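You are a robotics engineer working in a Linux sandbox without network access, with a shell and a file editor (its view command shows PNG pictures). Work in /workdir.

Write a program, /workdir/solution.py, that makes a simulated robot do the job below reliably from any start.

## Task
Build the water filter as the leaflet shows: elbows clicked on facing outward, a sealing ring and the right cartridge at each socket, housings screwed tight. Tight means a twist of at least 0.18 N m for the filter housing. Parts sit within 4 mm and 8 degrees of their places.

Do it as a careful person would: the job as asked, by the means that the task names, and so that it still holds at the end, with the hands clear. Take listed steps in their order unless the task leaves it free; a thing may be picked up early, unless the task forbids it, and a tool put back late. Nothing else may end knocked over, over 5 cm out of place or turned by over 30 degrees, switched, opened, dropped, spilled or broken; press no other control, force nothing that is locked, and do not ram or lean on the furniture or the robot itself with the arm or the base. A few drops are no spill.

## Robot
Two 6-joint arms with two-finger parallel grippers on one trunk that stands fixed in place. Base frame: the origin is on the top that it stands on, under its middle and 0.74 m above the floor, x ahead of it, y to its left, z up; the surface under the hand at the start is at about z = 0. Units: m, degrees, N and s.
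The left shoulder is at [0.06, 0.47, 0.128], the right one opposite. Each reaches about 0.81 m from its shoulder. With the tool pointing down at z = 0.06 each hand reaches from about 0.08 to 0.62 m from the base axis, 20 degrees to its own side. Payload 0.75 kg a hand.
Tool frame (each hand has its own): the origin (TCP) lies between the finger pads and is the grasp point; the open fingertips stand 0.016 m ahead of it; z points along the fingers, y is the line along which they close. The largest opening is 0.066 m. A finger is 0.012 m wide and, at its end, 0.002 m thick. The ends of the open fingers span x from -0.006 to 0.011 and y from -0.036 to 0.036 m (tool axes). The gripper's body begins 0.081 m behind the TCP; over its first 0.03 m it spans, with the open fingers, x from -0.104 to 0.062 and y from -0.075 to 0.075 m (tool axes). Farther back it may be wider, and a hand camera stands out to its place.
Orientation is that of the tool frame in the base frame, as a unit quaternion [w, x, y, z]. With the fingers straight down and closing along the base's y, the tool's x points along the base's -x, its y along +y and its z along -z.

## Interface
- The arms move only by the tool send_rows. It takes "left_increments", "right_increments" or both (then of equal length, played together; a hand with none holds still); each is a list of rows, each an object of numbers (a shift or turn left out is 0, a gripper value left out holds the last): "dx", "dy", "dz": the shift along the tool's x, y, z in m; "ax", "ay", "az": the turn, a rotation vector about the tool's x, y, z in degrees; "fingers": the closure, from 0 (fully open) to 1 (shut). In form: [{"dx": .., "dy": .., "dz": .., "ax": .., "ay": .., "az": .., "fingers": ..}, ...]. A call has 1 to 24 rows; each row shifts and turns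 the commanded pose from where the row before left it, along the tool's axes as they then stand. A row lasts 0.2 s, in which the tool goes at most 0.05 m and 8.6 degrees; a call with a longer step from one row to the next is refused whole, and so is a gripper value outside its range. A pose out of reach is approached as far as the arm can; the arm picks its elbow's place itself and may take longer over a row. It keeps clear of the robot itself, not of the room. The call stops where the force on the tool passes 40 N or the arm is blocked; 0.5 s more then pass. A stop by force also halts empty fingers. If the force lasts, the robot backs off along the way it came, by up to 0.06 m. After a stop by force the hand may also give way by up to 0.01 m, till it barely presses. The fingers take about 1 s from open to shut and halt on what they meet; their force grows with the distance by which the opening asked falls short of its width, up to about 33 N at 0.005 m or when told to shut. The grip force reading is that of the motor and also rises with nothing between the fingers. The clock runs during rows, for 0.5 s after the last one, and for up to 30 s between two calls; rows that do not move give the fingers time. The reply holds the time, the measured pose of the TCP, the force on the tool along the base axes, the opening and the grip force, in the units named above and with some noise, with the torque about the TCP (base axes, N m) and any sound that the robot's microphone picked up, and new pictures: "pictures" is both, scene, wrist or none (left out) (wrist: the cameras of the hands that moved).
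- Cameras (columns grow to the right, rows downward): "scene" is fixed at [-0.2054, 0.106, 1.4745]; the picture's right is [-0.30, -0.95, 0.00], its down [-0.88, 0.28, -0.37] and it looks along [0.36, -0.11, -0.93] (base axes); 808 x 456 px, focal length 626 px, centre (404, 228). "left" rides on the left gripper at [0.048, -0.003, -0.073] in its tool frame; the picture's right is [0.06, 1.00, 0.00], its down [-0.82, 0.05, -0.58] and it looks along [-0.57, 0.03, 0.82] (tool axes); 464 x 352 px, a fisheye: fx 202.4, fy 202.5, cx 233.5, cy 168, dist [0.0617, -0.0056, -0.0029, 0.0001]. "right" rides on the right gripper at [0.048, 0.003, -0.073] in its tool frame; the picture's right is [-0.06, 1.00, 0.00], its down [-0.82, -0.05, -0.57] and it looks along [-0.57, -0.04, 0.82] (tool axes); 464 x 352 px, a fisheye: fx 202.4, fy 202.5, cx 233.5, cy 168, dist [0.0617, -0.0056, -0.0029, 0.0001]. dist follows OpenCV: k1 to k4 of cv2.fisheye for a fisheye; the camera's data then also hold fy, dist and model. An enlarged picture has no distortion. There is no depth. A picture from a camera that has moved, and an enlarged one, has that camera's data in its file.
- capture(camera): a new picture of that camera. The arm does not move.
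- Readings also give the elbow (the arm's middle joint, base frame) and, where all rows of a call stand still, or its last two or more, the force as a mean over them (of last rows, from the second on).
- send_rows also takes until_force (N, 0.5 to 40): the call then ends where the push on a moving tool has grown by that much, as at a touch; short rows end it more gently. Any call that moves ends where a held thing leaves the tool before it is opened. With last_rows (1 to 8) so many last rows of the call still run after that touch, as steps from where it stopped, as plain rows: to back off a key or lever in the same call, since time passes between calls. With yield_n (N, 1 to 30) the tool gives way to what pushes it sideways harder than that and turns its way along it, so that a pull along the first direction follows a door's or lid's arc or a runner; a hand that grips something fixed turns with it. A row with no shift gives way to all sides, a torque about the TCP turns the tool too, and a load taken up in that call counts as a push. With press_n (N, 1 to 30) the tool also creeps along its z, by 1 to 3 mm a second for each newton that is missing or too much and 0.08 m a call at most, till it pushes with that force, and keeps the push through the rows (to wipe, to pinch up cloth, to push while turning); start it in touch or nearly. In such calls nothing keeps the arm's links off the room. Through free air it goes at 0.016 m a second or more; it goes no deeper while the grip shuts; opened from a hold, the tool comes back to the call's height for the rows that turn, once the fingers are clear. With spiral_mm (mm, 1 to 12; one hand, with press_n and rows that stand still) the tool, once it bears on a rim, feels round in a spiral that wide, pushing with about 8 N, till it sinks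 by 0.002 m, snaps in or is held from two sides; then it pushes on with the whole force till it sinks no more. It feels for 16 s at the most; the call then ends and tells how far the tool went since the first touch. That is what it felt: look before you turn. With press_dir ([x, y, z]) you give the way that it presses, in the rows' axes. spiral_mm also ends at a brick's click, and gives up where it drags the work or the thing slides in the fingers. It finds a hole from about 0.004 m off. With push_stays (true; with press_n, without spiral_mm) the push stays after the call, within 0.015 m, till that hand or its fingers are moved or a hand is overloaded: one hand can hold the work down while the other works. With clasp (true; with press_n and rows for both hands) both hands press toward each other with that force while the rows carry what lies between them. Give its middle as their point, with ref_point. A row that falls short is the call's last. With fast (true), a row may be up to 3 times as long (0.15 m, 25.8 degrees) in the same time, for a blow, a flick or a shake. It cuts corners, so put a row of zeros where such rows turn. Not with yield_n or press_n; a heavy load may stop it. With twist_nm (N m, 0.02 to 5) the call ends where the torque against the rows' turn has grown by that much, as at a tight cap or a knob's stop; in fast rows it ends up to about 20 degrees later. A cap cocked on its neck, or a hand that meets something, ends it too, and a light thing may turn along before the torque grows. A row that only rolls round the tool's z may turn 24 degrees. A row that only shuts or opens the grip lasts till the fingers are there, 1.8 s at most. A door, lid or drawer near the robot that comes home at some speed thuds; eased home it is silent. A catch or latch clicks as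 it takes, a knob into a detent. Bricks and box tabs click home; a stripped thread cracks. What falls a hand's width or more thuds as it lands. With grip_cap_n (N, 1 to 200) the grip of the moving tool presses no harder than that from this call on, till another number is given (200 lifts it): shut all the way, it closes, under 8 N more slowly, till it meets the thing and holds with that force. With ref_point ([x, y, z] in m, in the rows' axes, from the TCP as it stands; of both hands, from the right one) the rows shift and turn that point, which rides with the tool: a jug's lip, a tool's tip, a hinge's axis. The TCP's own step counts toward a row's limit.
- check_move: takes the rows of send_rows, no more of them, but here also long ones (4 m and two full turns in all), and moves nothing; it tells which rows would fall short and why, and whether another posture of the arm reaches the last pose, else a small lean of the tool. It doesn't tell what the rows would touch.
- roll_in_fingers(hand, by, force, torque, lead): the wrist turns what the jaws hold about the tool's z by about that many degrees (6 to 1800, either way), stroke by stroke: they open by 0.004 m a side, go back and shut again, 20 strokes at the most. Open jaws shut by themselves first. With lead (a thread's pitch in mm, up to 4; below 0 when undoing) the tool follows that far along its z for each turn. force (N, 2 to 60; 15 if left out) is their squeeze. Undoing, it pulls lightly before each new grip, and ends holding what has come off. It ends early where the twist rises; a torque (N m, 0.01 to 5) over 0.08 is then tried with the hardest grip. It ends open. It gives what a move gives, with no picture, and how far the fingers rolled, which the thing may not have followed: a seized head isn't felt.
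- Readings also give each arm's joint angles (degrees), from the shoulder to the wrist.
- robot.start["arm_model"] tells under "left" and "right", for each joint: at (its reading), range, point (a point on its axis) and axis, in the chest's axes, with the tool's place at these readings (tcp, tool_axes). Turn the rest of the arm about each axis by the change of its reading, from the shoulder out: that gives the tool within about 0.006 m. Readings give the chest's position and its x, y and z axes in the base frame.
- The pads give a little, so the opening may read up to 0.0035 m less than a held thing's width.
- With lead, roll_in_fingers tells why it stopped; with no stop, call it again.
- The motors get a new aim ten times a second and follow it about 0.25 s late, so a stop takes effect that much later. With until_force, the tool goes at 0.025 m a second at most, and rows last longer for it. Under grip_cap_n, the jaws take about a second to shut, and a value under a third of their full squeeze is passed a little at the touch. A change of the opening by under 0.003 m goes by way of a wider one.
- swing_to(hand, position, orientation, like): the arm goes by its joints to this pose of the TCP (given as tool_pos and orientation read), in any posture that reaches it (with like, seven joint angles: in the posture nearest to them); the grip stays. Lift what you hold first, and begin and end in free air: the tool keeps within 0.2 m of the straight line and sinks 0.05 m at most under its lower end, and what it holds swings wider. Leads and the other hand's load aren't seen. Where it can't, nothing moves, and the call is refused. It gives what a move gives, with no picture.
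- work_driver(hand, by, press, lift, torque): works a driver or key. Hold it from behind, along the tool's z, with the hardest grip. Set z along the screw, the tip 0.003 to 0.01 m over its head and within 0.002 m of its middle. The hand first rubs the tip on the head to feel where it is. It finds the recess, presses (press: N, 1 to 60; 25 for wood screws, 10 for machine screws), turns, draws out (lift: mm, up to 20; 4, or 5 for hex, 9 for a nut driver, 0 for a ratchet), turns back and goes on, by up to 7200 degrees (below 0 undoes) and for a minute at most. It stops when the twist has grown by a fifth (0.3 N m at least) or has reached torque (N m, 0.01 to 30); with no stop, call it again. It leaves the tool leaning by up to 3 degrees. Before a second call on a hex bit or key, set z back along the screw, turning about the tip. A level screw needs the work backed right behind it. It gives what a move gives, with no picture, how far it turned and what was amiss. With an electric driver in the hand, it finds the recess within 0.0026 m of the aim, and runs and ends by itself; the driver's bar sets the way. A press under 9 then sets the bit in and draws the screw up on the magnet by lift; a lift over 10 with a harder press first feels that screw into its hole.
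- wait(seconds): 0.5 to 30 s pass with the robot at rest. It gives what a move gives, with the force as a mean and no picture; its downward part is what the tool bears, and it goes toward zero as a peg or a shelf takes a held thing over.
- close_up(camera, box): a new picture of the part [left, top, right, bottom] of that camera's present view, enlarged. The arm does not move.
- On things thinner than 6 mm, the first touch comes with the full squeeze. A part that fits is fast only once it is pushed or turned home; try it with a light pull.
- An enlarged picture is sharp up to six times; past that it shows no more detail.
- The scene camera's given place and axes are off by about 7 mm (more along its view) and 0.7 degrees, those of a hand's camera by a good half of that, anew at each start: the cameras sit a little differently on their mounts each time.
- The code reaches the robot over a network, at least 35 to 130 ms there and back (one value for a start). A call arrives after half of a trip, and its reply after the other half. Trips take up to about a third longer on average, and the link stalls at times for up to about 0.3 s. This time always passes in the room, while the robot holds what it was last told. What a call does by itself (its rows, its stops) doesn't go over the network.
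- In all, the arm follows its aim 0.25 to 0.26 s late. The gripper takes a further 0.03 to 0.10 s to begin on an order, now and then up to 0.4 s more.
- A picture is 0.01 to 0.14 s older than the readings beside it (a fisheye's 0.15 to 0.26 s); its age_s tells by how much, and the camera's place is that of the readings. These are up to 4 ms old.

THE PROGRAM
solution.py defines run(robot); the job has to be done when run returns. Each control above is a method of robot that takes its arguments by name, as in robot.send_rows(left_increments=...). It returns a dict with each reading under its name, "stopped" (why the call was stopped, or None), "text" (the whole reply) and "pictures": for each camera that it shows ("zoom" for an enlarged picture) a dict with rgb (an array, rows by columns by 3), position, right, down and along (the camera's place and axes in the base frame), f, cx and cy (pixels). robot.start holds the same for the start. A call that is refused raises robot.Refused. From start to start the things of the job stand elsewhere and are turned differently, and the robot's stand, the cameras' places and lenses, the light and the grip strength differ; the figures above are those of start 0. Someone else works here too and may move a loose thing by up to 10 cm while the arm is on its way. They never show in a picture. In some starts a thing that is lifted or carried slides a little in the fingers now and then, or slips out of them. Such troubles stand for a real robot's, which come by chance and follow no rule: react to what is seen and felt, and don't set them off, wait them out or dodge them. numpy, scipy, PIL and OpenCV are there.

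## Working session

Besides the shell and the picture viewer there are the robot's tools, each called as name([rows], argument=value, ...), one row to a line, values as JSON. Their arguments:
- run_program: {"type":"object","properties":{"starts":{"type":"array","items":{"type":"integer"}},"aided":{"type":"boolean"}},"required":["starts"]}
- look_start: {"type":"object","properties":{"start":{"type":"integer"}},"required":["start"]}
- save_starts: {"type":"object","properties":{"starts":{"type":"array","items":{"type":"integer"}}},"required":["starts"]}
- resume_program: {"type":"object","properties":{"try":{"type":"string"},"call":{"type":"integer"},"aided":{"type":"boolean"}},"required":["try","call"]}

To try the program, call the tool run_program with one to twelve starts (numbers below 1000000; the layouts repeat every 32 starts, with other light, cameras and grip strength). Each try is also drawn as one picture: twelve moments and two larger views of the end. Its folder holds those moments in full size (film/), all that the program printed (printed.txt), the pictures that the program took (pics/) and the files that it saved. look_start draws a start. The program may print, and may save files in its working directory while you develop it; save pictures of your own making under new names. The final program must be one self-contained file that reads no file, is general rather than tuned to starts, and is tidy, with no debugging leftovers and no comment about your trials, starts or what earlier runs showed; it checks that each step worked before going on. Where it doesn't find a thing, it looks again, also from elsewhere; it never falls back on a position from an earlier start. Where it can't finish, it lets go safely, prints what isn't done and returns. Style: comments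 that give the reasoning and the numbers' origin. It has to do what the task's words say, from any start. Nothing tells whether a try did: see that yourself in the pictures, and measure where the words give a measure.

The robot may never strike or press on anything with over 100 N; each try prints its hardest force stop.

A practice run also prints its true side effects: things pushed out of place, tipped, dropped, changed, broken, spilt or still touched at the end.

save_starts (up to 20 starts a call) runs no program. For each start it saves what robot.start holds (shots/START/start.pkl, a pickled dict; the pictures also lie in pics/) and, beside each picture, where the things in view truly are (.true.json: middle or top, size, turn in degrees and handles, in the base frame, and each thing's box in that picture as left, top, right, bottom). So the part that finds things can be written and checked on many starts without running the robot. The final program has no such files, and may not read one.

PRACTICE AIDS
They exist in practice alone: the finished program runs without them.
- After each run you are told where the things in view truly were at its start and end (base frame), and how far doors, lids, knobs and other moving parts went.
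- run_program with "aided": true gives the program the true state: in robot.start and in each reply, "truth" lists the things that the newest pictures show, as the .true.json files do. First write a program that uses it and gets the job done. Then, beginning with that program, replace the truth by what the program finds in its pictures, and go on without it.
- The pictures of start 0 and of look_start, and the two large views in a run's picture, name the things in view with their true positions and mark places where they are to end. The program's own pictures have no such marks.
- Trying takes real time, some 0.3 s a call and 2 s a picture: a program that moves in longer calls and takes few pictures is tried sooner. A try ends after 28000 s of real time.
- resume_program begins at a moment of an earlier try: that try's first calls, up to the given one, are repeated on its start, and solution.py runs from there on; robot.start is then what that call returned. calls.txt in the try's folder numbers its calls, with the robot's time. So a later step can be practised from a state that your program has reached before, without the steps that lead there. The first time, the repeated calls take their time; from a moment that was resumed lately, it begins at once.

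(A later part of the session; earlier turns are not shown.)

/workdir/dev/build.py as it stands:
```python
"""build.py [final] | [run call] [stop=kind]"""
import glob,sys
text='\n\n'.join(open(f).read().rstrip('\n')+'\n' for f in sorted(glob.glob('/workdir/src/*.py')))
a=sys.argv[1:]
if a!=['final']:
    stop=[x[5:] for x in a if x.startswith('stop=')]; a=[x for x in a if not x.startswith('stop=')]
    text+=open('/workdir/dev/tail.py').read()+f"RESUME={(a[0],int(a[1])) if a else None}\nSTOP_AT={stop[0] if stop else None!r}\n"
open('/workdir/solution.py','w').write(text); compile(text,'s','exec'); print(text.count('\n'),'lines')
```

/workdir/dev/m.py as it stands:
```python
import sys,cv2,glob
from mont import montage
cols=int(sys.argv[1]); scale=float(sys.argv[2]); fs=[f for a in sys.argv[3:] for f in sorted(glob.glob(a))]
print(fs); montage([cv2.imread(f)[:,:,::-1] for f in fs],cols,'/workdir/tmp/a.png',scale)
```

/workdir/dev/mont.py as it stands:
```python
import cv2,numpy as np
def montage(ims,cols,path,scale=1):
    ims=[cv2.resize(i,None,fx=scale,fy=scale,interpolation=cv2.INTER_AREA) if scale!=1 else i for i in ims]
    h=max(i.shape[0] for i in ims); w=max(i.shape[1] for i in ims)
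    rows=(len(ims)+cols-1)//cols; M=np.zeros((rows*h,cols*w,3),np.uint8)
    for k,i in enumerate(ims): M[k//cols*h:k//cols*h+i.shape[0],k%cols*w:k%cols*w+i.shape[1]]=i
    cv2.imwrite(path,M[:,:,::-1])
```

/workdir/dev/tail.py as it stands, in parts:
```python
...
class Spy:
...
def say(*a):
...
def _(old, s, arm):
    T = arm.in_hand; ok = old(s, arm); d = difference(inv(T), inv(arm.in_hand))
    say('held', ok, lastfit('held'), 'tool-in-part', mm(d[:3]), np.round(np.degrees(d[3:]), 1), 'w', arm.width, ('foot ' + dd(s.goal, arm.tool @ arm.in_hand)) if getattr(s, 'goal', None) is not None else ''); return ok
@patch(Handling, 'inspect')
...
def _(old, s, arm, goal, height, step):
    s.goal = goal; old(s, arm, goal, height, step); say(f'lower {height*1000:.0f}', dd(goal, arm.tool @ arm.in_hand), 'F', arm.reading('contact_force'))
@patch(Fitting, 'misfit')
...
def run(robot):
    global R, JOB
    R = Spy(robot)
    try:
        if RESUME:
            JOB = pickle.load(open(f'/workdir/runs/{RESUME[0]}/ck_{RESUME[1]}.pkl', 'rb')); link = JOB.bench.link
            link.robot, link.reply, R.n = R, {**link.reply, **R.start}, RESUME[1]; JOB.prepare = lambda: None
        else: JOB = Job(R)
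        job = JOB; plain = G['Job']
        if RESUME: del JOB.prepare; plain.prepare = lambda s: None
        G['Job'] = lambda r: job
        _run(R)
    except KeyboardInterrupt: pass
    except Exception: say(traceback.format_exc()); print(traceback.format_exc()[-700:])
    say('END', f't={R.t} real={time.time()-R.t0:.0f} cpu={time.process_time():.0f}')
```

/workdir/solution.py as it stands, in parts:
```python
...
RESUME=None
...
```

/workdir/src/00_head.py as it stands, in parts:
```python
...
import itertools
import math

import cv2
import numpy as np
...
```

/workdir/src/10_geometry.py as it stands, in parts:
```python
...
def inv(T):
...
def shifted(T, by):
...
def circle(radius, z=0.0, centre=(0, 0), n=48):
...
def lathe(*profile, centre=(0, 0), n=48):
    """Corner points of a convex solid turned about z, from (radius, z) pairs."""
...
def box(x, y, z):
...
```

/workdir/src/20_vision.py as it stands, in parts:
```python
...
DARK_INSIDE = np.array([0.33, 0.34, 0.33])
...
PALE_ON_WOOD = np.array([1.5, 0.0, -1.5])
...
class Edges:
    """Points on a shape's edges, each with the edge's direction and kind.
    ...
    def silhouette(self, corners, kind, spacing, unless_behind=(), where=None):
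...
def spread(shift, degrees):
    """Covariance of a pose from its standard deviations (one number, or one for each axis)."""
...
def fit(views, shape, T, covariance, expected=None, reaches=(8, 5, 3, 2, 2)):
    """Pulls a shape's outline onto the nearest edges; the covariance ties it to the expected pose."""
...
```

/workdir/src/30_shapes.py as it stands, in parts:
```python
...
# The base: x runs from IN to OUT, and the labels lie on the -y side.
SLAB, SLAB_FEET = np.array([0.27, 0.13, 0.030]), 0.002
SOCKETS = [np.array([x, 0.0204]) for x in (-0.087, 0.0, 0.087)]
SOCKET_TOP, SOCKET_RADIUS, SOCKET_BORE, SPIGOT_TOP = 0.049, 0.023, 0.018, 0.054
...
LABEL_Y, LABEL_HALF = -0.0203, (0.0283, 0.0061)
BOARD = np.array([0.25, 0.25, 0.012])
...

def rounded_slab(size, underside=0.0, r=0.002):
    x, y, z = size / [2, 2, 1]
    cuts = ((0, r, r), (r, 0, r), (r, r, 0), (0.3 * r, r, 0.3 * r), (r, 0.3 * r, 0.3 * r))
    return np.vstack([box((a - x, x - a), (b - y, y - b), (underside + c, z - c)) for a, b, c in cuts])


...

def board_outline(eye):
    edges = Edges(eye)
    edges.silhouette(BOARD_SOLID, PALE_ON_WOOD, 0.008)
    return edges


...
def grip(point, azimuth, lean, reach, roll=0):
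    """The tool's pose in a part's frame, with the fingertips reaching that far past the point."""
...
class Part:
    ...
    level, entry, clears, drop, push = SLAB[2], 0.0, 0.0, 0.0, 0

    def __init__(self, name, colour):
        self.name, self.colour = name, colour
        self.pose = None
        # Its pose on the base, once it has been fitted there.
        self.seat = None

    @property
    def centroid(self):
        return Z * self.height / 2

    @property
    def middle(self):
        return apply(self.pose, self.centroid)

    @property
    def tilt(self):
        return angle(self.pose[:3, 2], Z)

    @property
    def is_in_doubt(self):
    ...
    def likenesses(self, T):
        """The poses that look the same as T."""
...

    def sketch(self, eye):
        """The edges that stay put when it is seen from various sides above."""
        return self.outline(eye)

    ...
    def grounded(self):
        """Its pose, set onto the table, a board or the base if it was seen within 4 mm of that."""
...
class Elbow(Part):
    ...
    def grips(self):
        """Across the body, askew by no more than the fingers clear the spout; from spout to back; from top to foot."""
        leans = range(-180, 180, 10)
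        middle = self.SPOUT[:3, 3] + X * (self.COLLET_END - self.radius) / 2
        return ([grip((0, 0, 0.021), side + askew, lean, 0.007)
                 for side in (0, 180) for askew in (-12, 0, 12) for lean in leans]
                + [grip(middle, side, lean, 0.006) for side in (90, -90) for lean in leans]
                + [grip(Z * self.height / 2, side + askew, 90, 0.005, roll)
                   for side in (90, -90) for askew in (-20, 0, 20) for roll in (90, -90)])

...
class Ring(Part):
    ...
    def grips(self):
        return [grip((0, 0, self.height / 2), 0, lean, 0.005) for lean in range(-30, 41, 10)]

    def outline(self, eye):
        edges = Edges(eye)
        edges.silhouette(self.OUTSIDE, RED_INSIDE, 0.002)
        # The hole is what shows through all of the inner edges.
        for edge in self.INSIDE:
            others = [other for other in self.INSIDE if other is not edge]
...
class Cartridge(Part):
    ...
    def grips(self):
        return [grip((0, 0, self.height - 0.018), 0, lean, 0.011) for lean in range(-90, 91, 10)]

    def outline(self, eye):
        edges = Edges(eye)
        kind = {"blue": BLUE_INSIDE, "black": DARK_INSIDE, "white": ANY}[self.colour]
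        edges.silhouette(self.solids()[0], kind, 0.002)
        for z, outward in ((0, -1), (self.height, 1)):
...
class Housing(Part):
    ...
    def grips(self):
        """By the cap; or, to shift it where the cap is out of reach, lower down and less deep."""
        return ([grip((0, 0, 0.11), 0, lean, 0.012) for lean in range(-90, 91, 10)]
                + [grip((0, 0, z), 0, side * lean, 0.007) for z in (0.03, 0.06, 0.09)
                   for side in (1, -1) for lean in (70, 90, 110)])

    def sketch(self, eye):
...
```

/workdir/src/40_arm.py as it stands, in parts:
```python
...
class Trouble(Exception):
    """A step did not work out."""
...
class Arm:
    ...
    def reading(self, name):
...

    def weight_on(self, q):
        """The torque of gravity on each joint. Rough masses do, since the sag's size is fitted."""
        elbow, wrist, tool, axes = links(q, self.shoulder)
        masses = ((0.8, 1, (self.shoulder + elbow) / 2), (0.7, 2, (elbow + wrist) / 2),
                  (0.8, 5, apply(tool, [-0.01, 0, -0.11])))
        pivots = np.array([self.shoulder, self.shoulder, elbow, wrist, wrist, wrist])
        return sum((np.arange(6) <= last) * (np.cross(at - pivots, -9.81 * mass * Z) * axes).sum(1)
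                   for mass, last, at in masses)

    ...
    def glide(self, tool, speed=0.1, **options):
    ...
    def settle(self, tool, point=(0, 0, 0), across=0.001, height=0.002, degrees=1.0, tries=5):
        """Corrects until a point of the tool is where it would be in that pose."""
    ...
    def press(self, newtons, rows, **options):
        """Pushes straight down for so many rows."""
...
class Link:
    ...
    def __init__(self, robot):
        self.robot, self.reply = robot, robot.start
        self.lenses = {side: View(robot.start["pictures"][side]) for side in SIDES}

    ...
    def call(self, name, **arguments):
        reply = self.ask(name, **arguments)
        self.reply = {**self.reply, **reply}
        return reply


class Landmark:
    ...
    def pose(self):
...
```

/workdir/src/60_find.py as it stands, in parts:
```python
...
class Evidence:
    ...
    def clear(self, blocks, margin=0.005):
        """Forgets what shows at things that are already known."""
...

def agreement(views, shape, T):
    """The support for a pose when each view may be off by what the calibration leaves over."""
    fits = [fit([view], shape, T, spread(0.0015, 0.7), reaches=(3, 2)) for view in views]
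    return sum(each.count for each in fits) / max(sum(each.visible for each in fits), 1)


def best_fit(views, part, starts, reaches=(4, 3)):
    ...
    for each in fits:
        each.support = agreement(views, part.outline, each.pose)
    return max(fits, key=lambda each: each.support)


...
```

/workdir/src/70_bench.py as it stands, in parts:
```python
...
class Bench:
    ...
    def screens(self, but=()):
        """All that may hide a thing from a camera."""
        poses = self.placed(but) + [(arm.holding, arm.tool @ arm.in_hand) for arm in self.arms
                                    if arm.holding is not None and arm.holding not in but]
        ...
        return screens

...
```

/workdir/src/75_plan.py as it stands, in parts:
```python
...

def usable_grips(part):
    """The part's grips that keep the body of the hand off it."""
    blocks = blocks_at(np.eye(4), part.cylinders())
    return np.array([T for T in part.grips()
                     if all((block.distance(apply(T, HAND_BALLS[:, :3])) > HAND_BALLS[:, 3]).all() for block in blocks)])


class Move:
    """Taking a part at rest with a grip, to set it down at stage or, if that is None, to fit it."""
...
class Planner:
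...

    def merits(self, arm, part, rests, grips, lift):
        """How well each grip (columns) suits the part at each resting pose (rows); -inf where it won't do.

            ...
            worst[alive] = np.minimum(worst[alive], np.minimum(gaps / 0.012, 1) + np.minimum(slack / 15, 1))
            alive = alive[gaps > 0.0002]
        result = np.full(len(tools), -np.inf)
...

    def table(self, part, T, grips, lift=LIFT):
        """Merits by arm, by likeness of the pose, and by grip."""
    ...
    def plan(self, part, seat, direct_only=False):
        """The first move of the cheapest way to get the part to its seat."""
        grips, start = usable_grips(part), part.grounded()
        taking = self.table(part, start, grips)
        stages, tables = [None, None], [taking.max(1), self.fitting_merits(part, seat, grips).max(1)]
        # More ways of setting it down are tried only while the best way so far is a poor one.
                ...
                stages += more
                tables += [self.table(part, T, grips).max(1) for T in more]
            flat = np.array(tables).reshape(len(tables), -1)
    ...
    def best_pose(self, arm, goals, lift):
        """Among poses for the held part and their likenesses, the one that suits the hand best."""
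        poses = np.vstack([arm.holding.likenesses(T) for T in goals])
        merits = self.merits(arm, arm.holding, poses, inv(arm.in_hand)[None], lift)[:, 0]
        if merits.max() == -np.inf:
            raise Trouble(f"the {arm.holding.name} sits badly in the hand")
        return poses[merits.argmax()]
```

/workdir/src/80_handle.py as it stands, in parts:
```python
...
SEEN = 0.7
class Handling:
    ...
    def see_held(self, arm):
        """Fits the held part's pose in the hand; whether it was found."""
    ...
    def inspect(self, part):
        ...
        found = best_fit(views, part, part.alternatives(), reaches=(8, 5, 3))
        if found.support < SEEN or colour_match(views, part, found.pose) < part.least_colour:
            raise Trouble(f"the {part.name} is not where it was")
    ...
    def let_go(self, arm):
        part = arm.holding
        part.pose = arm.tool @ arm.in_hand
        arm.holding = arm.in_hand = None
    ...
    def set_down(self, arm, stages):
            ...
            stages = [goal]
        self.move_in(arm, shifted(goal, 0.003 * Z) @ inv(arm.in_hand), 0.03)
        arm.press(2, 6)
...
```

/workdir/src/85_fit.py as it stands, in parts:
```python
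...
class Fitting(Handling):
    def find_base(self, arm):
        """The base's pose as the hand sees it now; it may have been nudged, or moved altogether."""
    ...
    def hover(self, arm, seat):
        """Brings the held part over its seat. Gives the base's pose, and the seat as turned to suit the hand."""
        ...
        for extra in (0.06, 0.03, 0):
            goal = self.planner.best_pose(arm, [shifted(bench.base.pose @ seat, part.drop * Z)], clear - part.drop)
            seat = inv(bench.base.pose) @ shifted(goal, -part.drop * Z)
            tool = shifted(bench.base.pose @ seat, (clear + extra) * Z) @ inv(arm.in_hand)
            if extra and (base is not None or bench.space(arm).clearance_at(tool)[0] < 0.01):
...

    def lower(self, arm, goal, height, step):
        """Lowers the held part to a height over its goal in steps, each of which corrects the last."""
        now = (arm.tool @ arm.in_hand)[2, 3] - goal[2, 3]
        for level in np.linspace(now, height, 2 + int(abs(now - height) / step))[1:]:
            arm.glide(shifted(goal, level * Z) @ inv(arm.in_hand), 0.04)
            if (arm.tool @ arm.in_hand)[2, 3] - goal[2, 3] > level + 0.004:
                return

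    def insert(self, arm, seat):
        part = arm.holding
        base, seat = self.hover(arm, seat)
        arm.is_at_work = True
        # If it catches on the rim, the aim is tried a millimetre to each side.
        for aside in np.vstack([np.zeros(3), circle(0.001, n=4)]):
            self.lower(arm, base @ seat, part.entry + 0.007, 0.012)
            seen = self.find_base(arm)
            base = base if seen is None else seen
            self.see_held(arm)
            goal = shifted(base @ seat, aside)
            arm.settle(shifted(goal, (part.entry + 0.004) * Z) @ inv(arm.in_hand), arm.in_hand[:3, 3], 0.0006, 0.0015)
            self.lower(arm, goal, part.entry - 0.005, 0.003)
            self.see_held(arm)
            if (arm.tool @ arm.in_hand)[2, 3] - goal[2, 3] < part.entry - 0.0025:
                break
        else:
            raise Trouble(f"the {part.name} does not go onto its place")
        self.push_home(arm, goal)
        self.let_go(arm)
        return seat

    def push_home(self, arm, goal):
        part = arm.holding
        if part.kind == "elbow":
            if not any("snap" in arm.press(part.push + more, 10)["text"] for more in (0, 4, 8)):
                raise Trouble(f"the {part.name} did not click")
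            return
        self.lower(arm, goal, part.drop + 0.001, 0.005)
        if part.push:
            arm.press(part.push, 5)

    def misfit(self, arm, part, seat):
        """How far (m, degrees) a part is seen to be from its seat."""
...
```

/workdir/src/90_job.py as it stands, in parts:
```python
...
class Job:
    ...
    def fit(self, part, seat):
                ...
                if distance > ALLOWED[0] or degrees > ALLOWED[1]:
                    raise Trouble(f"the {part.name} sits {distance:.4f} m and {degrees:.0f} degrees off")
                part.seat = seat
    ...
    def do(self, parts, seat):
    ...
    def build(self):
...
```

```bash
cd /workdir; cat > dev/ed.py <<'E'
def edit(path,*pairs):
    p='/workdir/'+(path if '/' in path else 'src/'+path); s=open(p).read()
    for a,b in zip(pairs[::2],pairs[1::2]):
        assert s.count(a)==1,(path,s.count(a),a[:80]); s=s.replace(a,b)
    open(p,'w').write(s)
def between(path,a,b,new):
    p='/workdir/'+(path if '/' in path else 'src/'+path); s=open(p).read(); assert s.count(a)==1,(a,s.count(a)); i=s.index(a); j=s.index(b,i+1) if b else len(s)
    open(p,'w').write(s[:i]+new+s[j:])
E
cd dev; python3 - <<'E'
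from ed import *
between('30_shapes.py','def rounded_slab','def board_outline','''def rounded_slab(size, r=0.002):
    x, y, z = size / [2, 2, 1]
    cuts = ((0, r, r), (r, 0, r), (r, r, 0), (0.3 * r, r, 0.3 * r), (r, 0.3 * r, 0.3 * r))
    return np.vstack([box((a - x, x - a), (b - y, y - b), (c, z - c)) for a, b, c in cuts])


BOARD_SOLID = rounded_slab(BOARD)
# The base's sides mirror the wood, so it is its top face that stands out.
SLAB_FACE = np.array([corner for corner in rounded_slab(SLAB) if corner[2] > SLAB[2] / 2])
SOCKET_SOLIDS = [lathe((SOCKET_RADIUS, SLAB[2]), (SOCKET_RADIUS, SOCKET_TOP), centre=c, n=16) for c in SOCKETS]


def base_outline(eye):
    edges = Edges(eye)
    edges.silhouette(SLAB_FACE, PALE_ON_WOOD, 0.006, SOCKET_SOLIDS)
    for centre in SOCKETS:
        edges.silhouette(circle(SOCKET_BORE, SOCKET_TOP, centre), DARK_INSIDE, 0.003)
    # The first label is white on white; the other two are dark.
    for x, _ in SOCKETS[1:]:
        label = box(x + LABEL_HALF[0] * np.array([-1, 1]), LABEL_Y + LABEL_HALF[1] * np.array([-1, 1]), (SLAB[2],))
        edges.silhouette(label, DARK_INSIDE, 0.003, SOCKET_SOLIDS)
    return edges


''')
edit('30_shapes.py','SLAB, SLAB_FEET = np.array([0.27, 0.13, 0.030]), 0.002','SLAB = np.array([0.27, 0.13, 0.030])',
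'''    def sketch(self, eye):
        """The edges that stay put''','''    def makeshift_grips(self):
        """Poorer grips, for where none of the proper ones will do."""
        return []

    def sketch(self, eye):
        """The edges that stay put''',
'''        """Across the body, askew by no more than the fingers clear the spout; from spout to back; from top to foot."""
''','''        """Across the body, askew by no more than the fingers clear the spout; or from spout to back."""
''',
'''for lean in leans]
                + [grip(Z * self.height / 2, side + askew, 90, 0.005, roll)
                   for side in (90, -90) for askew in (-20, 0, 20) for roll in (90, -90)])
''','''for lean in leans])

    def makeshift_grips(self):
        """From top to foot, to take it away from a board's edge."""
        return [grip(Z * self.height / 2, side + askew, 90, 0.005, roll)
                for side in (90, -90) for askew in (-20, 0, 20) for roll in (90, -90)]
''',
'''        return [grip((0, 0, self.height / 2), 0, lean, 0.005) for lean in range(-30, 41, 10)]
''','''        return [grip((0, 0, self.height / 2), 0, lean, 0.005) for lean in range(-30, 41, 10)]

    def makeshift_grips(self):
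        """With the very tips, when it lies flat on something."""
        return [grip((0, 0, self.height / 2), 0, lean, 0.0018 - 0.004 * math.sin(math.radians(abs(lean))))
                for lean in range(-20, 21, 10)]
''',
'''        """By the cap; or, to shift it where the cap is out of reach, lower down and less deep."""
        return ([grip((0, 0, 0.11), 0, lean, 0.012) for lean in range(-90, 91, 10)]
                + [grip((0, 0, z), 0, side * lean, 0.007) for z in (0.03, 0.06, 0.09)
                   for side in (1, -1) for lean in (70, 90, 110)])
''','''        return [grip((0, 0, 0.11), 0, lean, 0.012) for lean in range(-90, 91, 10)]

    def makeshift_grips(self):
        """By the tube, and less deep, where the cap lies too close to a wall or the leaflet."""
        return [grip((0, 0, z), 0, side * lean, 0.007) for z in (0.03, 0.06, 0.09)
                for side in (1, -1) for lean in (70, 90, 110)]
''',
'''        return [grip((0, 0, self.height - 0.018), 0, lean, 0.011) for lean in range(-90, 91, 10)]
''','''        return [grip((0, 0, self.height - 0.018), 0, lean, 0.011) for lean in range(-90, 91, 10)]

    def makeshift_grips(self):
        """By the middle, and less deep, where both ends lie too close to something."""
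        return [grip(self.centroid, 0, side * lean, 0.006) for side in (1, -1) for lean in (70, 90)]
''')
edit('75_plan.py','''def usable_grips(part):
    """The part's grips that keep the body of the hand off it."""
''','''def usable(part, grips):
    """The grips that keep the body of the hand off the part."""
''','for T in part.grips()\n','for T in grips\n',
'''    def merits(self, arm, part, rests, grips, lift):''','''    def merits(self, arm, part, rests, grips, lift, least_gap=0.0002):''',
'alive[gaps > 0.0002]','alive[gaps > least_gap]',
'''        grips, start = usable_grips(part), part.grounded()
        taking = self.table(part, start, grips)
''','''        move = self.plan_with(usable(part, part.grips()), part, seat, direct_only)
        if move.arm is None and not direct_only:
            move = self.plan_with(usable(part, part.grips() + part.makeshift_grips()), part, seat, False)
        return move

    def plan_with(self, grips, part, seat, direct_only):
        start = part.grounded()
        taking = self.table(part, start, grips)
        if taking.max() == -np.inf:
            return Move(np.inf)
''',
'tables += [self.table(part, T, grips).max(1) for T in more]','tables += [self.table(part, shifted(T, part.drop * Z), grips).max(1) for T in more]',
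'''        poses = np.vstack([arm.holding.likenesses(T) for T in goals])
        merits = self.merits(arm, arm.holding, poses, inv(arm.in_hand)[None], lift)[:, 0]
''','''        part, poses = arm.holding, np.vstack([arm.holding.likenesses(T) for T in goals])
        # The grip is never quite the one that was planned, which the hand's model has 3 mm to spare for.
        merits = self.merits(arm, part, pose(part.drop * Z) @ poses, inv(arm.in_hand)[None], lift, -0.003)[:, 0]
''','{arm.holding.name} sits','{part.name} sits')
edit('60_find.py','''def agreement(views, shape, T):
    """The support for a pose when each view may be off by what the calibration leaves over."""
    fits = [fit([view], shape, T, spread(0.0015, 0.7), reaches=(3, 2)) for view in views]
''','''def agreement(views, shape, T, reaches=(3, 2)):
    """The support for a pose when each view may be off by what the calibration leaves over."""
    fits = [fit([view], shape, T, spread(0.0015, 0.7), reaches=reaches) for view in views]
''','each.support = agreement(views, part.outline, each.pose)','each.support = agreement(views, part.outline, each.pose, (*reaches[1:], 2))')
edit('40_arm.py','''        self.robot, self.reply = robot, robot.start
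''','''        self.robot, self.reply, self.sounds = robot, robot.start, []
''','''        self.reply = {**self.reply, **reply}
''','''        self.reply = {**self.reply, **reply}
        self.sounds += [word for line in re.findall("heard:.*", reply["text"]) for word in re.findall(r"\\w+", line)[1:]]
''','''    def weight_on(self, q):''','''    @property
    def load(self):
        """The held part's pose."""
        return self.tool @ self.in_hand

    def weight_on(self, q):''')
edit('00_head.py','import math\n','import math\nimport re\n')
edit('70_bench.py','(arm.holding, arm.tool @ arm.in_hand)','(arm.holding, arm.load)')
edit('80_handle.py','found.support < SEEN or colour','found.support < 0.6 or colour','part.pose = arm.tool @ arm.in_hand','part.pose = arm.load',
'shifted(goal, 0.003 * Z)','shifted(goal, (part.drop + 0.003) * Z)')
between('85_fit.py','''            goal = self.planner.best_pose(arm, [shifted''','''            tool = shifted(''','''            seat = inv(bench.base.pose) @ self.planner.best_pose(arm, [bench.base.pose @ seat], clear - part.drop)
''')
between('85_fit.py','    def lower(','    def misfit(','''    def lower(self, arm, goal, height, step):
        """Takes the held part to a height over its goal in steps, each of which corrects the last, or until it bears."""
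        for _ in range(int(abs(arm.load[2, 3] - goal[2, 3] - height) / step) + 5):
            level = max(height, arm.load[2, 3] - goal[2, 3] - step)
            arm.glide(shifted(goal, level * Z) @ inv(arm.in_hand), 0.04)
            # In free air the upward force reads within 4 N of zero.
            if abs(arm.load[2, 3] - goal[2, 3] - height) < 0.0015 or (level < arm.load[2, 3] - goal[2, 3] and arm.reading("contact_force")[2] > 6):
                return

    def has_entered(self, arm, goal):
        self.see_held(arm)
        return arm.load[2, 3] - goal[2, 3] < arm.holding.entry - 0.0025

    def insert(self, arm, seat):
        part = arm.holding
        base, seat = self.hover(arm, seat)
        arm.is_at_work = True
        self.bench.link.sounds.clear()
        # If it catches on the rim and cannot feel its way in, the aim is tried a millimetre to each side.
        for aside in np.vstack([np.zeros(3), circle(0.001, n=4)]):
            self.lower(arm, base @ seat, part.entry + 0.007, 0.012)
            seen = self.find_base(arm)
            base = base if seen is None else seen
            self.see_held(arm)
            goal = shifted(base @ seat, aside)
            arm.settle(shifted(goal, (part.entry + 0.003) * Z) @ inv(arm.in_hand), arm.in_hand[:3, 3], 0.0006, 0.0015)
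            self.lower(arm, goal, part.entry - 0.005, 0.003)
            if self.has_entered(arm, goal):
                break
            if part.push:
                arm.press(max(part.push, 8), 4, spiral_mm=3)
                if self.has_entered(arm, goal):
                    break
        else:
            raise Trouble(f"the {part.name} does not go onto its place")
        self.push_home(arm, goal)
        self.let_go(arm)
        return seat

    def push_home(self, arm, goal):
        part, sounds = arm.holding, self.bench.link.sounds
        if part.kind != "elbow":
            self.lower(arm, goal, part.drop + 0.001, 0.005)
            if part.push:
                arm.press(part.push, 5)
            return
        for more in (0, 4, 8):
            if sounds[-1:] != ["snap"]:
                arm.press(part.push + more, 10)
        if sounds[-1:] != ["snap"]:
            raise Trouble(f"the {part.name} did not click")

''')
edit('dev/tail.py',"link.robot, link.reply, R.n = R,","link.sounds = []; link.robot, link.reply, R.n = R,",
"    s.goal = goal; old(s, arm, goal, height, step); say(f'lower {height*1000:.0f}'","    s.goal = goal; n = R.n; old(s, arm, goal, height, step); say(f'lower {height*1000:.0f} ({R.n-n})'")
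E
grep -h "heard" ../runs/021_start21/spy.txt | cut -c1-300 | head; python3 build.py 021_start21 164; grep -n "^16[3-5] " ../runs/021_start21/calls.txt; grep "^#16[3-5] " ../runs/021_start21/spy.txt | cut -c1-80
```

```text
#113 t=208.6 send_rows {'right_increments': 10, 'press_n': 13} [0.1851, -0.0473, 0.0597] F[-1.2, -6.1, 10.9] M[0.01, 0.0, -0.03] w=0.0175 heard: snap
#382 t=619.5 send_rows {'right_increments': 10, 'press_n': 13} [0.4058, -0.0218, 0.0592] F[-5.8, -8.7, 12.3] M[-0.22, 0.22, -0.01] w=0.0324 heard: snap
2545 lines
163:163 298.3 s capture
164:164 300.6 s send_rows
165:165 329.2 s send_rows
#163 t=298.2 capture {'camera': 'right'}  F M w= taken
#164 t=300.6 send_rows {'right_increments': 8} [0.2582, -0.4108, 0.294] F[2.1, -
#165 t=329.2 send_rows {'right_increments': 24} [0.261, -0.377, 0.0937] F[0.3, -
```

```bash
cd /workdir/dev; python3 - <<'E'
from ed import *
edit('dev/build.py','RESUME={(a[0],int(a[1])) if a else None}','RESUMES={ {x.split("start")[1]:(x,int(n)) for x,n in zip(a[::2],a[1::2])} }')
edit('dev/tail.py',"    R = Spy(robot)\n","    R = Spy(robot); RESUME = RESUMES.get(os.getcwd().split('start')[-1])\n")
E
grep STEP ../runs/021_start15/spy.txt; python3 build.py 021_start21 164 021_start15 155
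```

```text
>> 73 STEP blue elbow t=112.8 real=126 cpu=32
>> 111 STEP green elbow t=186.8 real=178 cpu=37
>> 155 STEP sealing ring t=256.5 real=238 cpu=44
2545 lines
```

resume_program(try="021_start21", call=164)

```text
start 21: the program ran to its end; ended at 1127 s after 556 calls; force stops 0; side effects: none; picture: runs/022_start21/film.png
truly, at the start (base frame, m): filter base middle [0.286, 0.008, 0.027], turned 6.0 degrees; sealing ring middle [0.248, 0.348, 0.023], turned 88.0 degrees; sediment cartridge middle [0.354, 0.262, 0.065], turned 88.0 degrees; sealing ring middle [0.244, 0.266, 0.023], turned 88.0 degrees; carbon cartridge middle [0.425, 0.179, 0.065], turned 113.0 degrees; sealing ring middle [0.241, 0.184, 0.023], turned 88.0 degrees; membrane cartridge middle [0.358, 0.384, 0.065], turned 161.0 degrees; filter housing middle [0.476, -0.299, 0.075], turned -88.0 degrees; filter housing middle [0.354, -0.379, 0.075], turned 94.0 degrees; filter housing middle [0.445, -0.504, 0.063], turned -98.0 degrees; blue elbow middle [0.313, -0.313, 0.028], turned -41.0 degrees; green elbow middle [0.271, -0.398, 0.028], turned 133.0 degrees; ribbed board middle [0.314, 0.264, 0.014], turned -92.0 degrees; leaflet middle [0.622, -0.043, 0.133], turned -89.0 degrees; peg board middle [0.366, -0.348, 0.012], turned -87.0 degrees
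truly, at the end (base frame, m): filter base middle [0.286, 0.008, 0.027], turned 6.0 degrees; sealing ring middle [0.199, 0.019, 0.033], turned 136.0 degrees; sediment cartridge middle [0.199, 0.018, 0.083], turned 163.0 degrees; sealing ring middle [0.284, 0.028, 0.033], turned 90.0 degrees; carbon cartridge middle [0.284, 0.028, 0.083], turned 118.0 degrees; sealing ring middle [0.37, 0.038, 0.033], turned -137.0 degrees; membrane cartridge middle [0.369, 0.037, 0.083], turned -98.0 degrees; filter housing middle [0.288, -0.157, 0.063], turned -141.0 degrees; filter housing middle [0.435, -0.545, 0.063], turned -171.0 degrees; filter housing middle [0.105, -0.191, 0.063], turned -93.0 degrees; blue elbow middle [0.177, -0.05, 0.046], turned 6.0 degrees; green elbow middle [0.406, -0.025, 0.046], turned 6.0 degrees; peg board middle [0.366, -0.348, 0.012], turned -87.0 degrees; ribbed board middle [0.314, 0.264, 0.014], turned -92.0 degrees; folded t-shirt middle [0.325, 0.7, 0.03], turned -89.0 degrees; red t-shirt middle [0.114, 0.692, 0.02], its own corners (two of the hem, then the upper outer ends) [[0.07, 0.713, 0.001], [0.101, 0.709, 0.002], [0.052, 0.722, 0.003], [0.144, 0.638, 0.001]], the middle of its top edge [0.121, 0.761, 0.002], 28% lying open
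Trying again: the base is not where it was.
Trying again: the base is not where it was.
Trying again: the base is not where it was.
Trying again: the base is not where it was.
Trying again: the base is not where it was.
Giving up: the filter housing could not be fitted.
Not done: filter housing, filter housing, filter housing.
```

```bash
cd /workdir; grep -h ">>" runs/022_start21/spy.txt | cut -c4-175 | grep -v "see True\|around" | sed 's/tool-in-part//; s/deg local.*//' | head -150
```

```text
164 STEP green elbow t=0 real=0 cpu=0
171 best_fit 0.98 colour 0.84 3
171 inspect green elbow [4.3 3.5 1.4]mm [  1.9 -10.5  -0.1]deg tilt 1 mid [ 279.3 -401.4   30.7]
171 PLAN green elbow [ 279.3 -401.4   30.7] tilt 1 cost 3.3 right lean 1 grip 0  0s
183 held True sup 1.00 n95  [ 0.2  0.1 -0.9] [ 0.5 -0.8 -0. ] w 0.0321 
186 base sup 0.97 n114 [-1.  -1.8 -0.2]mm [-0.1  0.1 -0. ]
187 held True sup 1.00 n104  [ 0.4 -0.8 -4.7] [-2.  -0.7 -0.6] w 0.0318 
189 base sup 0.98 n101 [-0.5 -0.9  0.2]mm [-0.1  0.1 -0. ]
190 held True sup 1.00 n103  [-0.1 -0.1  0. ] [-0.3  0.  -0.3] w 0.0318 
191 lower 22 (1) [-0.4  0.2 21.4]mm [ 0.2 -0.1  0.5]deg F [5.7 7.7 0.9]
192 base sup 1.00 n85 [-0.3 -0.6  0.3]mm [-0.   0.1  0. ]
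193 held True sup 1.00 n103  [ 0.1  0.  -0.1] [ 0.  -0.1 -0. ] w 0.0318 foot [-0.5  0.1 21.1]mm [ 0.1 -0.1  0.4]deg
197 lower 10 (2) [-0.3 -0.1 11.1]mm [ 0.1  0.1 -0.3]deg F [-2.3 -3.8 -0.8]
198 held True sup 1.00 n103  [-0.  0.  0.] [ 0.1 -0.   0. ] w 0.0318 foot [-0.3 -0.2 11.1]mm [ 0.   0.2 -0.2]deg
203 base sup 0.99 n172 [-0.3 -0.   0.2]mm [ 0.  0. -0.]
204 MISFIT green elbow 1.3 0.6
204 STEP sealing ring t=363.7 real=57 cpu=6
204 PLAN sealing ring [246.  186.1  24.8] tilt 1 cost 2.8 left lean 1 grip 0  0s
216 held True sup 1.00 n148  [ 0.1 -0.3  0.2] [-0.2  0.3 -0.1] w 0.0556 
218 base sup 0.88 n146 [-1.2  3.7  0.2]mm [0.2 0.  0.1]
219 held True sup 0.97 n143  [ 0.1 -0.1 -0.1] [-0.2  0.2  1.4] w 0.0556 
221 base sup 0.85 n171 [-0.8  1.8  1.5]mm [0.  0.1 0.3]
222 held True sup 0.99 n146  [-0.  -0.   0.1] [ 0.1 -0.4  0.9] w 0.0556 
224 lower 26 (2) [ 0.   0.4 26.7]mm [ 0.1  0.2 -0.3]deg F [ 0.7 -1.4 -1.3]
225 base sup 0.84 n161 [0.  0.4 1.1]mm [-0.  0.  0.]
226 held True sup 1.00 n147  [-0. -0.  0.] [0.  0.  0.7] w 0.0556 foot [-0.   0.4 26.3]mm [0.2 0.3 0.4]deg
229 lower 14 (2) [ 0.4  0.  15. ]mm [-0.   0.1 -0. ]deg F [ 0.4 -0.2  1.8]
230 held True sup 1.00 n99  [ 0. -0.  0.] [-0.1 -0.3 -0.1] w 0.0556 foot [ 0.4 -0.  15. ]mm [-0.4  0.1 -0.1]deg
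232 lower 5 (2) [0.4 0.5 6.1]mm [0.1 0.  0.1]deg F [ 1.1 -0.2  1.9]
236 base sup 0.95 n226 [-0.   0.4  0.6]mm [-0.   0.  -0.1]
237 MISFIT sealing ring 1.2 0.3
237 STEP sealing ring t=405.0 real=100 cpu=8
237 PLAN sealing ring [249.2 268.4  23.5] tilt 1 cost 2.8 left lean 1 grip 0  0s
250 held True sup 1.00 n146  [ 0.2 -0.1 -0.1] [0.6 0.8 0.6] w 0.0556 
252 base sup 0.92 n230 [1.  0.6 0.2]mm [ 0.1 -0.1 -0.1]
253 held True sup 0.97 n142  [ 0.1 -0.  -0.2] [0.  0.  0.7] w 0.0556 
255 base sup 0.88 n169 [0.9 0.1 0.8]mm [-0. -0. -0.]
256 held True sup 0.99 n142  [-0.1  0.   0. ] [ 0.1 -0.  -0.3] w 0.0556 
257 lower 26 (1) [-0.5 -0.3 25.7]mm [0.1 0.1 0.2]deg F [ 0.2 -0.2  1.5]
258 base sup 0.84 n155 [0.9 0.  0.7]mm [ 0. -0.  0.]
259 held True sup 0.99 n142  [-0. -0.  0.] [-0.  -0.   0.7] w 0.0556 foot [-0.4 -0.4 25.6]mm [0.  0.2 0.9]deg
263 lower 14 (3) [ 0.4  0.3 14.7]mm [-0.3 -0.1 -0.1]deg F [-0.4  0.1  1.4]
264 held True sup 1.00 n99  [ 0.  -0.   0.2] [-0.2 -0.4 -0.3] w 0.0556 foot [ 0.4  0.4 15. ]mm [-0.1  0.3 -0.4]deg
266 lower 5 (2) [-0.4 -0.8  6.6]mm [-0.   0.1  0.1]deg F [0.2 0.2 8.8]
270 base sup 1.00 n236 [-0.   0.1  0.3]mm [ 0.  -0.1 -0.2]
271 MISFIT sealing ring 1.3 0.3
271 STEP sealing ring t=446.0 real=144 cpu=11
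271 PLAN sealing ring [252.7 350.4  22.4] tilt 1 cost 2.9 left lean 1 grip 0  0s
283 held True sup 0.99 n145  [ 0.6 -0.2  1.5] [-1.5 -0.   2.2] w 0.0549 
285 base sup 0.90 n142 [ 0.1 -0.1  0.2]mm [ 0.  -0.  -0.1]
286 held True sup 1.00 n144  [-0.  -0.2 -0.2] [-0.3  0.5  1.3] w 0.0547 
288 base sup 0.87 n109 [0.3 0.3 0.5]mm [ 0.1 -0.  -0. ]
289 held True sup 0.97 n140  [ 0.2 -0.  -0.4] [0.  0.6 1.4] w 0.0539 
290 lower 26 (1) [-1.5 -0.5 24.9]mm [-0.1  0.2  0.4]deg F [ 0.6 -0.6  1.3]
291 base sup 0.84 n99 [0.  0.3 0.8]mm [ 0.  -0.  -0.1]
292 held True sup 0.97 n140  [ 0. -0.  0.] [-0.  -0.2 -0.3] w 0.0539 foot [-1.5 -0.5 24.8]mm [0.1 0.3 0.1]deg
296 lower 14 (3) [-0.3  0.6 14.8]mm [-0.2  0.4  0.4]deg F [-0.7  2.7 -0.2]
297 held True sup 1.00 n97  [ 0.  -0.   0.1] [-0.1 -0.2 -0.2] w 0.0539 foot [-0.3  0.6 14.9]mm [-0.2  0.6  0.3]deg
299 lower 5 (2) [ 0.2 -0.5  7.5]mm [-0.  -0.1 -0.2]deg F [ 0.1  0.5 10.3]
303 base sup 1.00 n153 [0.1 0.2 0.5]mm [ 0. -0.  0.]
304 MISFIT sealing ring 1.3 0.1
304 STEP membrane cartridge t=485.9 real=190 cpu=13
304 PLAN membrane cartridge [364.1 385.6  65.8] tilt 1 cost 1.5 left lean 1 grip 0  1s
315 held True sup 0.91 n121  [ 0.4 -0.3  1.1] [0.1 0.4 4. ] w 0.0306 
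317 base sup 1.00 n214 [-0.8  0.4 -0.6]mm [0.  0.  0.1]
318 held True sup 0.94 n126  [ 0.5 -0.  -0.4] [-0.  -0.2  0.7] w 0.0306 
320 base sup 0.99 n189 [-0.6  0.6 -0.4]mm [ 0.   0.  -0.1]
321 held True sup 0.91 n123  [ 0.  -0.1 -0. ] [0.1 0.  2. ] w 0.0306 
322 lower 31 (1) [ 0.2 -0.3 32.3]mm [-0.2  0.   0.1]deg F [ 4.9 -6.3  1.2]
323 base sup 0.99 n184 [-0.2  0.2 -0.4]mm [ 0. -0. -0.]
324 held True sup 0.91 n123  [-0.2 -0.1  0.2] [-0.   0.2  2.7] w 0.0306 foot [ 0.1 -0.3 32.6]mm [-0.1 -0.   2.8]deg
333 lower 19 (4) [ 0.4  0.  18. ]mm [ 0.1 -0.1 -0.1]deg F [-1.  -0.3  0.3]
334 held True sup 0.87 n118  [ 0.  -0.1 -0. ] [-0.1  0.   1.9] w 0.0306 foot [ 0.5 -0.  18. ]mm [ 0.1 -0.2  1.8]deg
338 lower 1 (4) [-0.5 -0.4  1.4]mm [-0.  0.  0.]deg F [ 2.7 -3.7 -0.4]
343 base sup 0.99 n188 [ 0.2  0.1 -0.5]mm [ 0.  -0.1  0. ]
344 MISFIT membrane cartridge 1.6 0.8
344 STEP carbon cartridge t=536.3 real=244 cpu=16
344 PLAN carbon cartridge [431.5 181.1  66.9] tilt 1 cost 1.5 left lean 1 grip 0  1s
356 held True sup 0.90 n121  [ 0.6 -0.3  1.3] [ 0.  -0.   2.7] w 0.0303 
358 base sup 0.96 n136 [ 1.  -0.6 -0.4]mm [-0.  -0.1 -0. ]
359 held True sup 0.90 n120  [ 0.1  0.1 -0.1] [-0.   0.  -2.4] w 0.0303 
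361 base sup 0.97 n102 [-0.   0.1 -0.4]mm [ 0. -0.  0.]
362 held True sup 0.84 n113  [-0.2 -0.2  0.2] [0. 0. 3.] w 0.0303 
364 lower 31 (2) [ 0.6  2.2 31. ]mm [ 0.5 -0.2 -0.2]deg F [ 1.2 -3.1 -1.8]
365 base sup 0.98 n109 [ 0.4  0.1 -0.3]mm [ 0.  -0.1 -0.1]
366 held True sup 0.84 n112  [ 0.1  0.2 -0.1] [ 0.  -0.  -3.4] w 0.0303 foot [ 0.7  2.2 30.9]mm [ 0.5 -0.1 -3.6]deg
371 lower 19 (3) [-0.   0.  18.8]mm [ 0.1 -0.1  0.1]deg F [-0.2 -0.3  1.9]
372 held True sup 0.86 n115  [-0.1 -0.2  0.1] [0.  0.  2.7] w 0.0303 foot [-0.1  0.  18.9]mm [ 0.1 -0.1  2.8]deg
376 lower 1 (4) [0.1 0.2 1.6]mm [-0.  -0.1 -0.1]deg F [-1.7  3.1  0.5]
381 base sup 0.98 n206 [ 0.4  0.1 -0.5]mm [ 0.  -0.  -0.1]
382 MISFIT carbon cartridge 2.8 1.0
382 STEP sediment cartridge t=583.0 real=295 cpu=20
382 PLAN sediment cartridge [359.6 263.7  67.7] tilt 1 cost 1.5 left lean 1 grip 0  1s
393 held True sup 0.95 n128  [ 0.1 -0.4  0.9] [-0.4  0.1  2.2] w 0.031 
395 base sup 0.64 n94 None 
396 held True sup 0.94 n127  [-0.3  0.1  0.4] [0.2 0.9 0. ] w 0.031 
398 base sup 0.86 n112 [-0.4 -0.2  0.1]mm [ 0. -0.  0.]
399 held True sup 0.89 n121  [-0.1  0.2  0.2] [ 0.1  0.1 -3.1] w 0.031 
401 base sup 1.00 n119 [0.2 0.2 0.1]mm [ 0.  -0.   0.1]
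402 held True sup 0.88 n117  [ 0.8  0.  -1.3] [-0.1 -1.1 -1.1] w 0.031 
403 lower 31 (1) [ 0.8  0.  31.1]mm [ 0.2 -0.   0.1]deg F [ 1.4 -0.7  1.3]
404 base sup 0.98 n110 [0.2 0.3 0.2]mm [ 0.  -0.1  0. ]
405 held True sup 0.71 n96  [-1.1 -0.3  1.4] [0.2 0.6 3.4] w 0.031 foot [ 0.6  0.3 32.5]mm [ 0.4 -0.6  3.5]deg
410 lower 19 (3) [ 0.1  0.1 19.4]mm [-0.   0.2 -0.1]deg F [-0.4 -1.1  0.8]
411 held True sup 0.73 n99  [ 0.  -0.2 -0. ] [0.1 0.  2.9] w 0.031 foot [ 0.2  0.3 19.4]mm [0.1 0.1 2.8]deg
415 lower 1 (4) [ 0.4 -0.5  1.4]mm [-0.1 -0.2  0.1]deg F [ 0.8 -0.1  9.2]
420 base sup 0.96 n217 [ 0.8 -0.3  0.1]mm [-0.  -0.1 -0. ]
421 MISFIT sediment cartridge 2.9 0.9
421 STEP filter housing t=630.9 real=344 cpu=25
421 PLAN filter housing [ 450.9 -509.    61.3] tilt 1 cost 2.2 right lean 29 grip 30  0s
435 held True sup 0.90 n163  [ 0.1 -0.2 -0. ] [0.4 0.3 0.5] w 0.0543 
437 base sup 1.00 n6 None 
438 held True sup 0.90 n162  [-0.   0.3  0. ] [-1.2 -0.  -2.2] w 0.0543 
438 TROUBLE the base is not where it was
441 held True sup 0.84 n152  [-0.1 -0.2 -0.1] [ 0.3 -0.1  0.8] w 0.0543 
443 held True sup 0.90 n162  [-0.1 -0.2  0.2] [1.4 0.1 2.5] w 0.0543 
485 SURVEY 9s missing [] leaflet True [True, True] base [291.1   8.1] 5.9
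485 STEP filter housing t=727.3 real=430 cpu=38
485 PLAN filter housing [ 482.5 -302.4   75.5] tilt 1 cost 2.2 right lean 29 grip 30  0s
497 held True sup 0.94 n171  [ 0.3  0.2 -0.3] [ 0.  -0.1 -0.4] w 0.0545 
499 base sup 1.00 n1 None 
500 held True sup 0.91 n165  [ 0.  -0.1 -0.1] [ 0.5 -0.1  1.1] w 0.0545 
502 base sup 1.00 n4 None 
503 held True sup 0.93 n167  [ 0.1  0.1 -0.1] [-1.7 -0.1 -3. ] w 0.0545 
503 TROUBLE the base is not where it was
506 held True sup 0.90 n162  [-0.2 -0.1  0. ] [-1.  -0.  -1.7] w 0.0545 
508 held True sup 0.92 n167  [-0.  0.  0.] [-0.7  0.  -1.2] w 0.0545 
554 SURVEY 10s missing [] leaflet True [True, True] base [290.9   8.3] 6.1
554 STEP filter housing t=838.7 real=534 cpu=53
554 PLAN filter housing [ 360.1 -382.7   76.8] tilt 1 cost 2.2 right lean 29 grip 30  1s
566 held True sup 0.90 n164  [-0.1  0.2  0.3] [-1.   0.1 -1.9] w 0.0538 
568 base sup 1.00 n5 None 
569 held True sup 0.92 n168  [ 0.1  0.  -0.2] [-0.7 -0.2 -1.2] w 0.0538 
569 TROUBLE the base is not where it was
573 held True sup 0.93 n169  [-0.2 -0.   0.1] [-0.5  0.1 -0.9] w 0.0538 
575 held True sup 0.97 n176  [-0.  0.  0.] [-0.6  0.  -1. ] w 0.0538 
618 SURVEY 10s missing [] leaflet True [True, True] base [291.6   7.6] 6.1
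618 STEP filter housing t=951.8 real=631 cpu=66
618 PLAN filter housing [ 113.6 -189.3   61.2] tilt 0 cost 2.2 right lean 30 grip 30  0s
630 held True sup 0.90 n162  [ 0.4 -0.1 -0.7] [-0.9  0.1 -0.9] w 0.0543 
632 base sup 1.00 n2 None 
633 held True sup 0.92 n167  [-0.1  0.1 -0. ] [-1.1 -0.  -2. ] w 0.0543 
635 base sup 1.00 n4 None 
636 held True sup 0.92 n165  [-0.1  0.1  0. ] [-2.3  0.  -4.1] w 0.0544 
636 TROUBLE the base is not where it was
639 held True sup 0.85 n153  [-0.2  0.   0. ] [-0.8  0.  -1.5] w 0.0544 
641 held True sup 0.94 n170  [ 0.2 -0.3 -0. ] [-1.3 -0.1 -1.8] w 0.0544 
687 SURVEY 9s missing [] leaflet True [True, True] base [291.2   7.9] 6.1
687 STEP filter housing t=1069.3 real=740 cpu=80
687 PLAN filter housing [ 112.9 -187.6   63.4] tilt 1 cost 2.2 right lean 29 grip 30  0s
```

```bash
cd /workdir/dev; r=../runs/022_start21; python3 m.py 3 1.1 $r/o0437_base.jpg $r/o0438_held.jpg $r/o0395_base.jpg $r/o0405_held.jpg $r/o0258_base.jpg $r/o0421_see.jpg >/dev/null; grep ">>" $r/spy.txt | grep -h "see \|around" | cut -c4-110 | sed -n 1,45p
```

```text
174 around fil 0.93/0.8 fil 0.00/0.0 fil 0.88/0.7
176 see True sup 1.00 n148 [ 0.5 -2.9  2.6]mm [-0.5 -1.5  0.2]deg
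178 see True sup 0.99 n148 [0.3 0.2 1. ]mm [ 0.  -0.  -0.3]deg
204 see True sup 0.97 n142 [-0.4  0.3 -1.2]mm [-0.1  0.   0.6]deg
208 around sed 0.95/1.0 car 0.00/0.0 mem 1.00/0.2
210 see True sup 1.00 n164 [ 0.4 -0.2  1.2]mm [-0.3  0.7  1.6]deg
212 see True sup 1.00 n164 [ 0.2 -0.1  0.6]mm [0.  0.3 0.9]deg
237 see True sup 1.00 n62 [0.1 0.1 1.2]mm [-0.2  0.1 -0.4]deg
240 around sed 0.91/0.3 car 0.96/0.9 mem 1.00/0.9
242 see True sup 1.00 n164 [-0.1 -0.8  2.8]mm [0.2 0.2 1. ]deg
245 see True sup 1.00 n164 [-0.  -0.2  0.2]mm [0.2 0.1 1.2]deg
271 see True sup 1.00 n69 [-0.4 -0.4  1.1]mm [-0.1 -0.3  0.1]deg
274 around sed 1.00/0.3 car 0.00/0.0 mem 1.00/1.0
276 see True sup 1.00 n164 [ 0.5 -1.2  3.7]mm [-0.4 -0.9  1.4]deg
279 see True sup 1.00 n164 [0.6 0.2 0.2]mm [ 0.1 -0.1  0.7]deg
304 see True sup 1.00 n63 [0.8 0.2 1. ]mm [-0.1 -0.1  0.5]deg
307 around sed 0.81/0.4 car 0.93/0.7 mem 0.99/1.0
309 see True sup 0.86 n152 [ 0.2 -0.4  1.4]mm [ 0.3 -0.2 -0.6]deg
311 see True sup 0.86 n152 [ 0.   0.  -0.1]mm [-0.1  0.  -0.1]deg
344 see True sup 0.85 n122 [0.  0.  1.6]mm [ 0.3 -0.7 -0.4]deg
347 around sed 0.95/1.0 car 1.00/1.0
349 see True sup 0.94 n166 [-2.9 -1.1  1.7]mm [ 0.   0.4 -1.1]deg
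352 see True sup 0.90 n160 [ 0.5 -0.5 -0.5]mm [-0.2 -0.1 -0.9]deg
382 see True sup 0.94 n131 [ 0.3 -0.2  2.8]mm [-0.1 -0.9  0.3]deg
385 around sed 0.92/1.0
387 see True sup 0.95 n168 [-1.2 -0.7  1.4]mm [0.3 0.2 1. ]deg
389 see True sup 0.89 n157 [0.7 0.4 0.4]mm [ 0.3 -0.4  0.1]deg
421 see True sup 0.93 n131 [ 1.3 -0.3  2.6]mm [-0.1 -0.8  0.7]deg
425 around fil 0.95/0.8 fil 0.79/0.8 fil 0.85/1.0
427 see True sup 0.95 n192 [-3.   0.4  3.9]mm [ 0.5 -0.7 -0. ]deg
430 see True sup 0.96 n195 [ 0.9 -0.1  0. ]mm [-0.1 -0.2  0. ]deg
449 see True sup 0.90 n183 [-0.4 -0.4  4.6]mm [ 0.2 -0.1 -0.5]deg
488 around fil 0.00/0.0 fil 0.88/1.0
490 see True sup 0.96 n196 [-1.2 -0.4  2.9]mm [ 0.9 -0.6 -0.2]deg
492 see True sup 0.95 n194 [0.1 0.2 0.3]mm [ 0.1 -0.1 -0.1]deg
517 see True sup 0.90 n183 [1.7 0.4 4.1]mm [ 0.1 -0.3  0.3]deg
557 around fil 0.92/1.0 fil 0.79/0.9
559 see True sup 0.97 n197 [-0.4 -0.9  3. ]mm [0.8 0.8 0.6]deg
562 see True sup 0.95 n193 [0.1 0.4 0.2]mm [0.1 0.  0. ]deg
581 see True sup 0.96 n196 [-0.1  0.1  3.2]mm [-0.4  0.2 -0.3]deg
621 around fil 0.88/1.0 fil 0.77/1.0
623 see True sup 0.88 n180 [1.2 0.5 5.3]mm [ 0.7  0.3 -0.6]deg
625 see True sup 0.90 n184 [-0.6  0.2 -0.3]mm [ 0.1  0.1 -0.5]deg
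650 see True sup 0.95 n192 [5.7 5.  6.1]mm [ 0.1 -0.2  0.7]deg
690 around fil 0.83/1.0 fil 0.86/1.0
```

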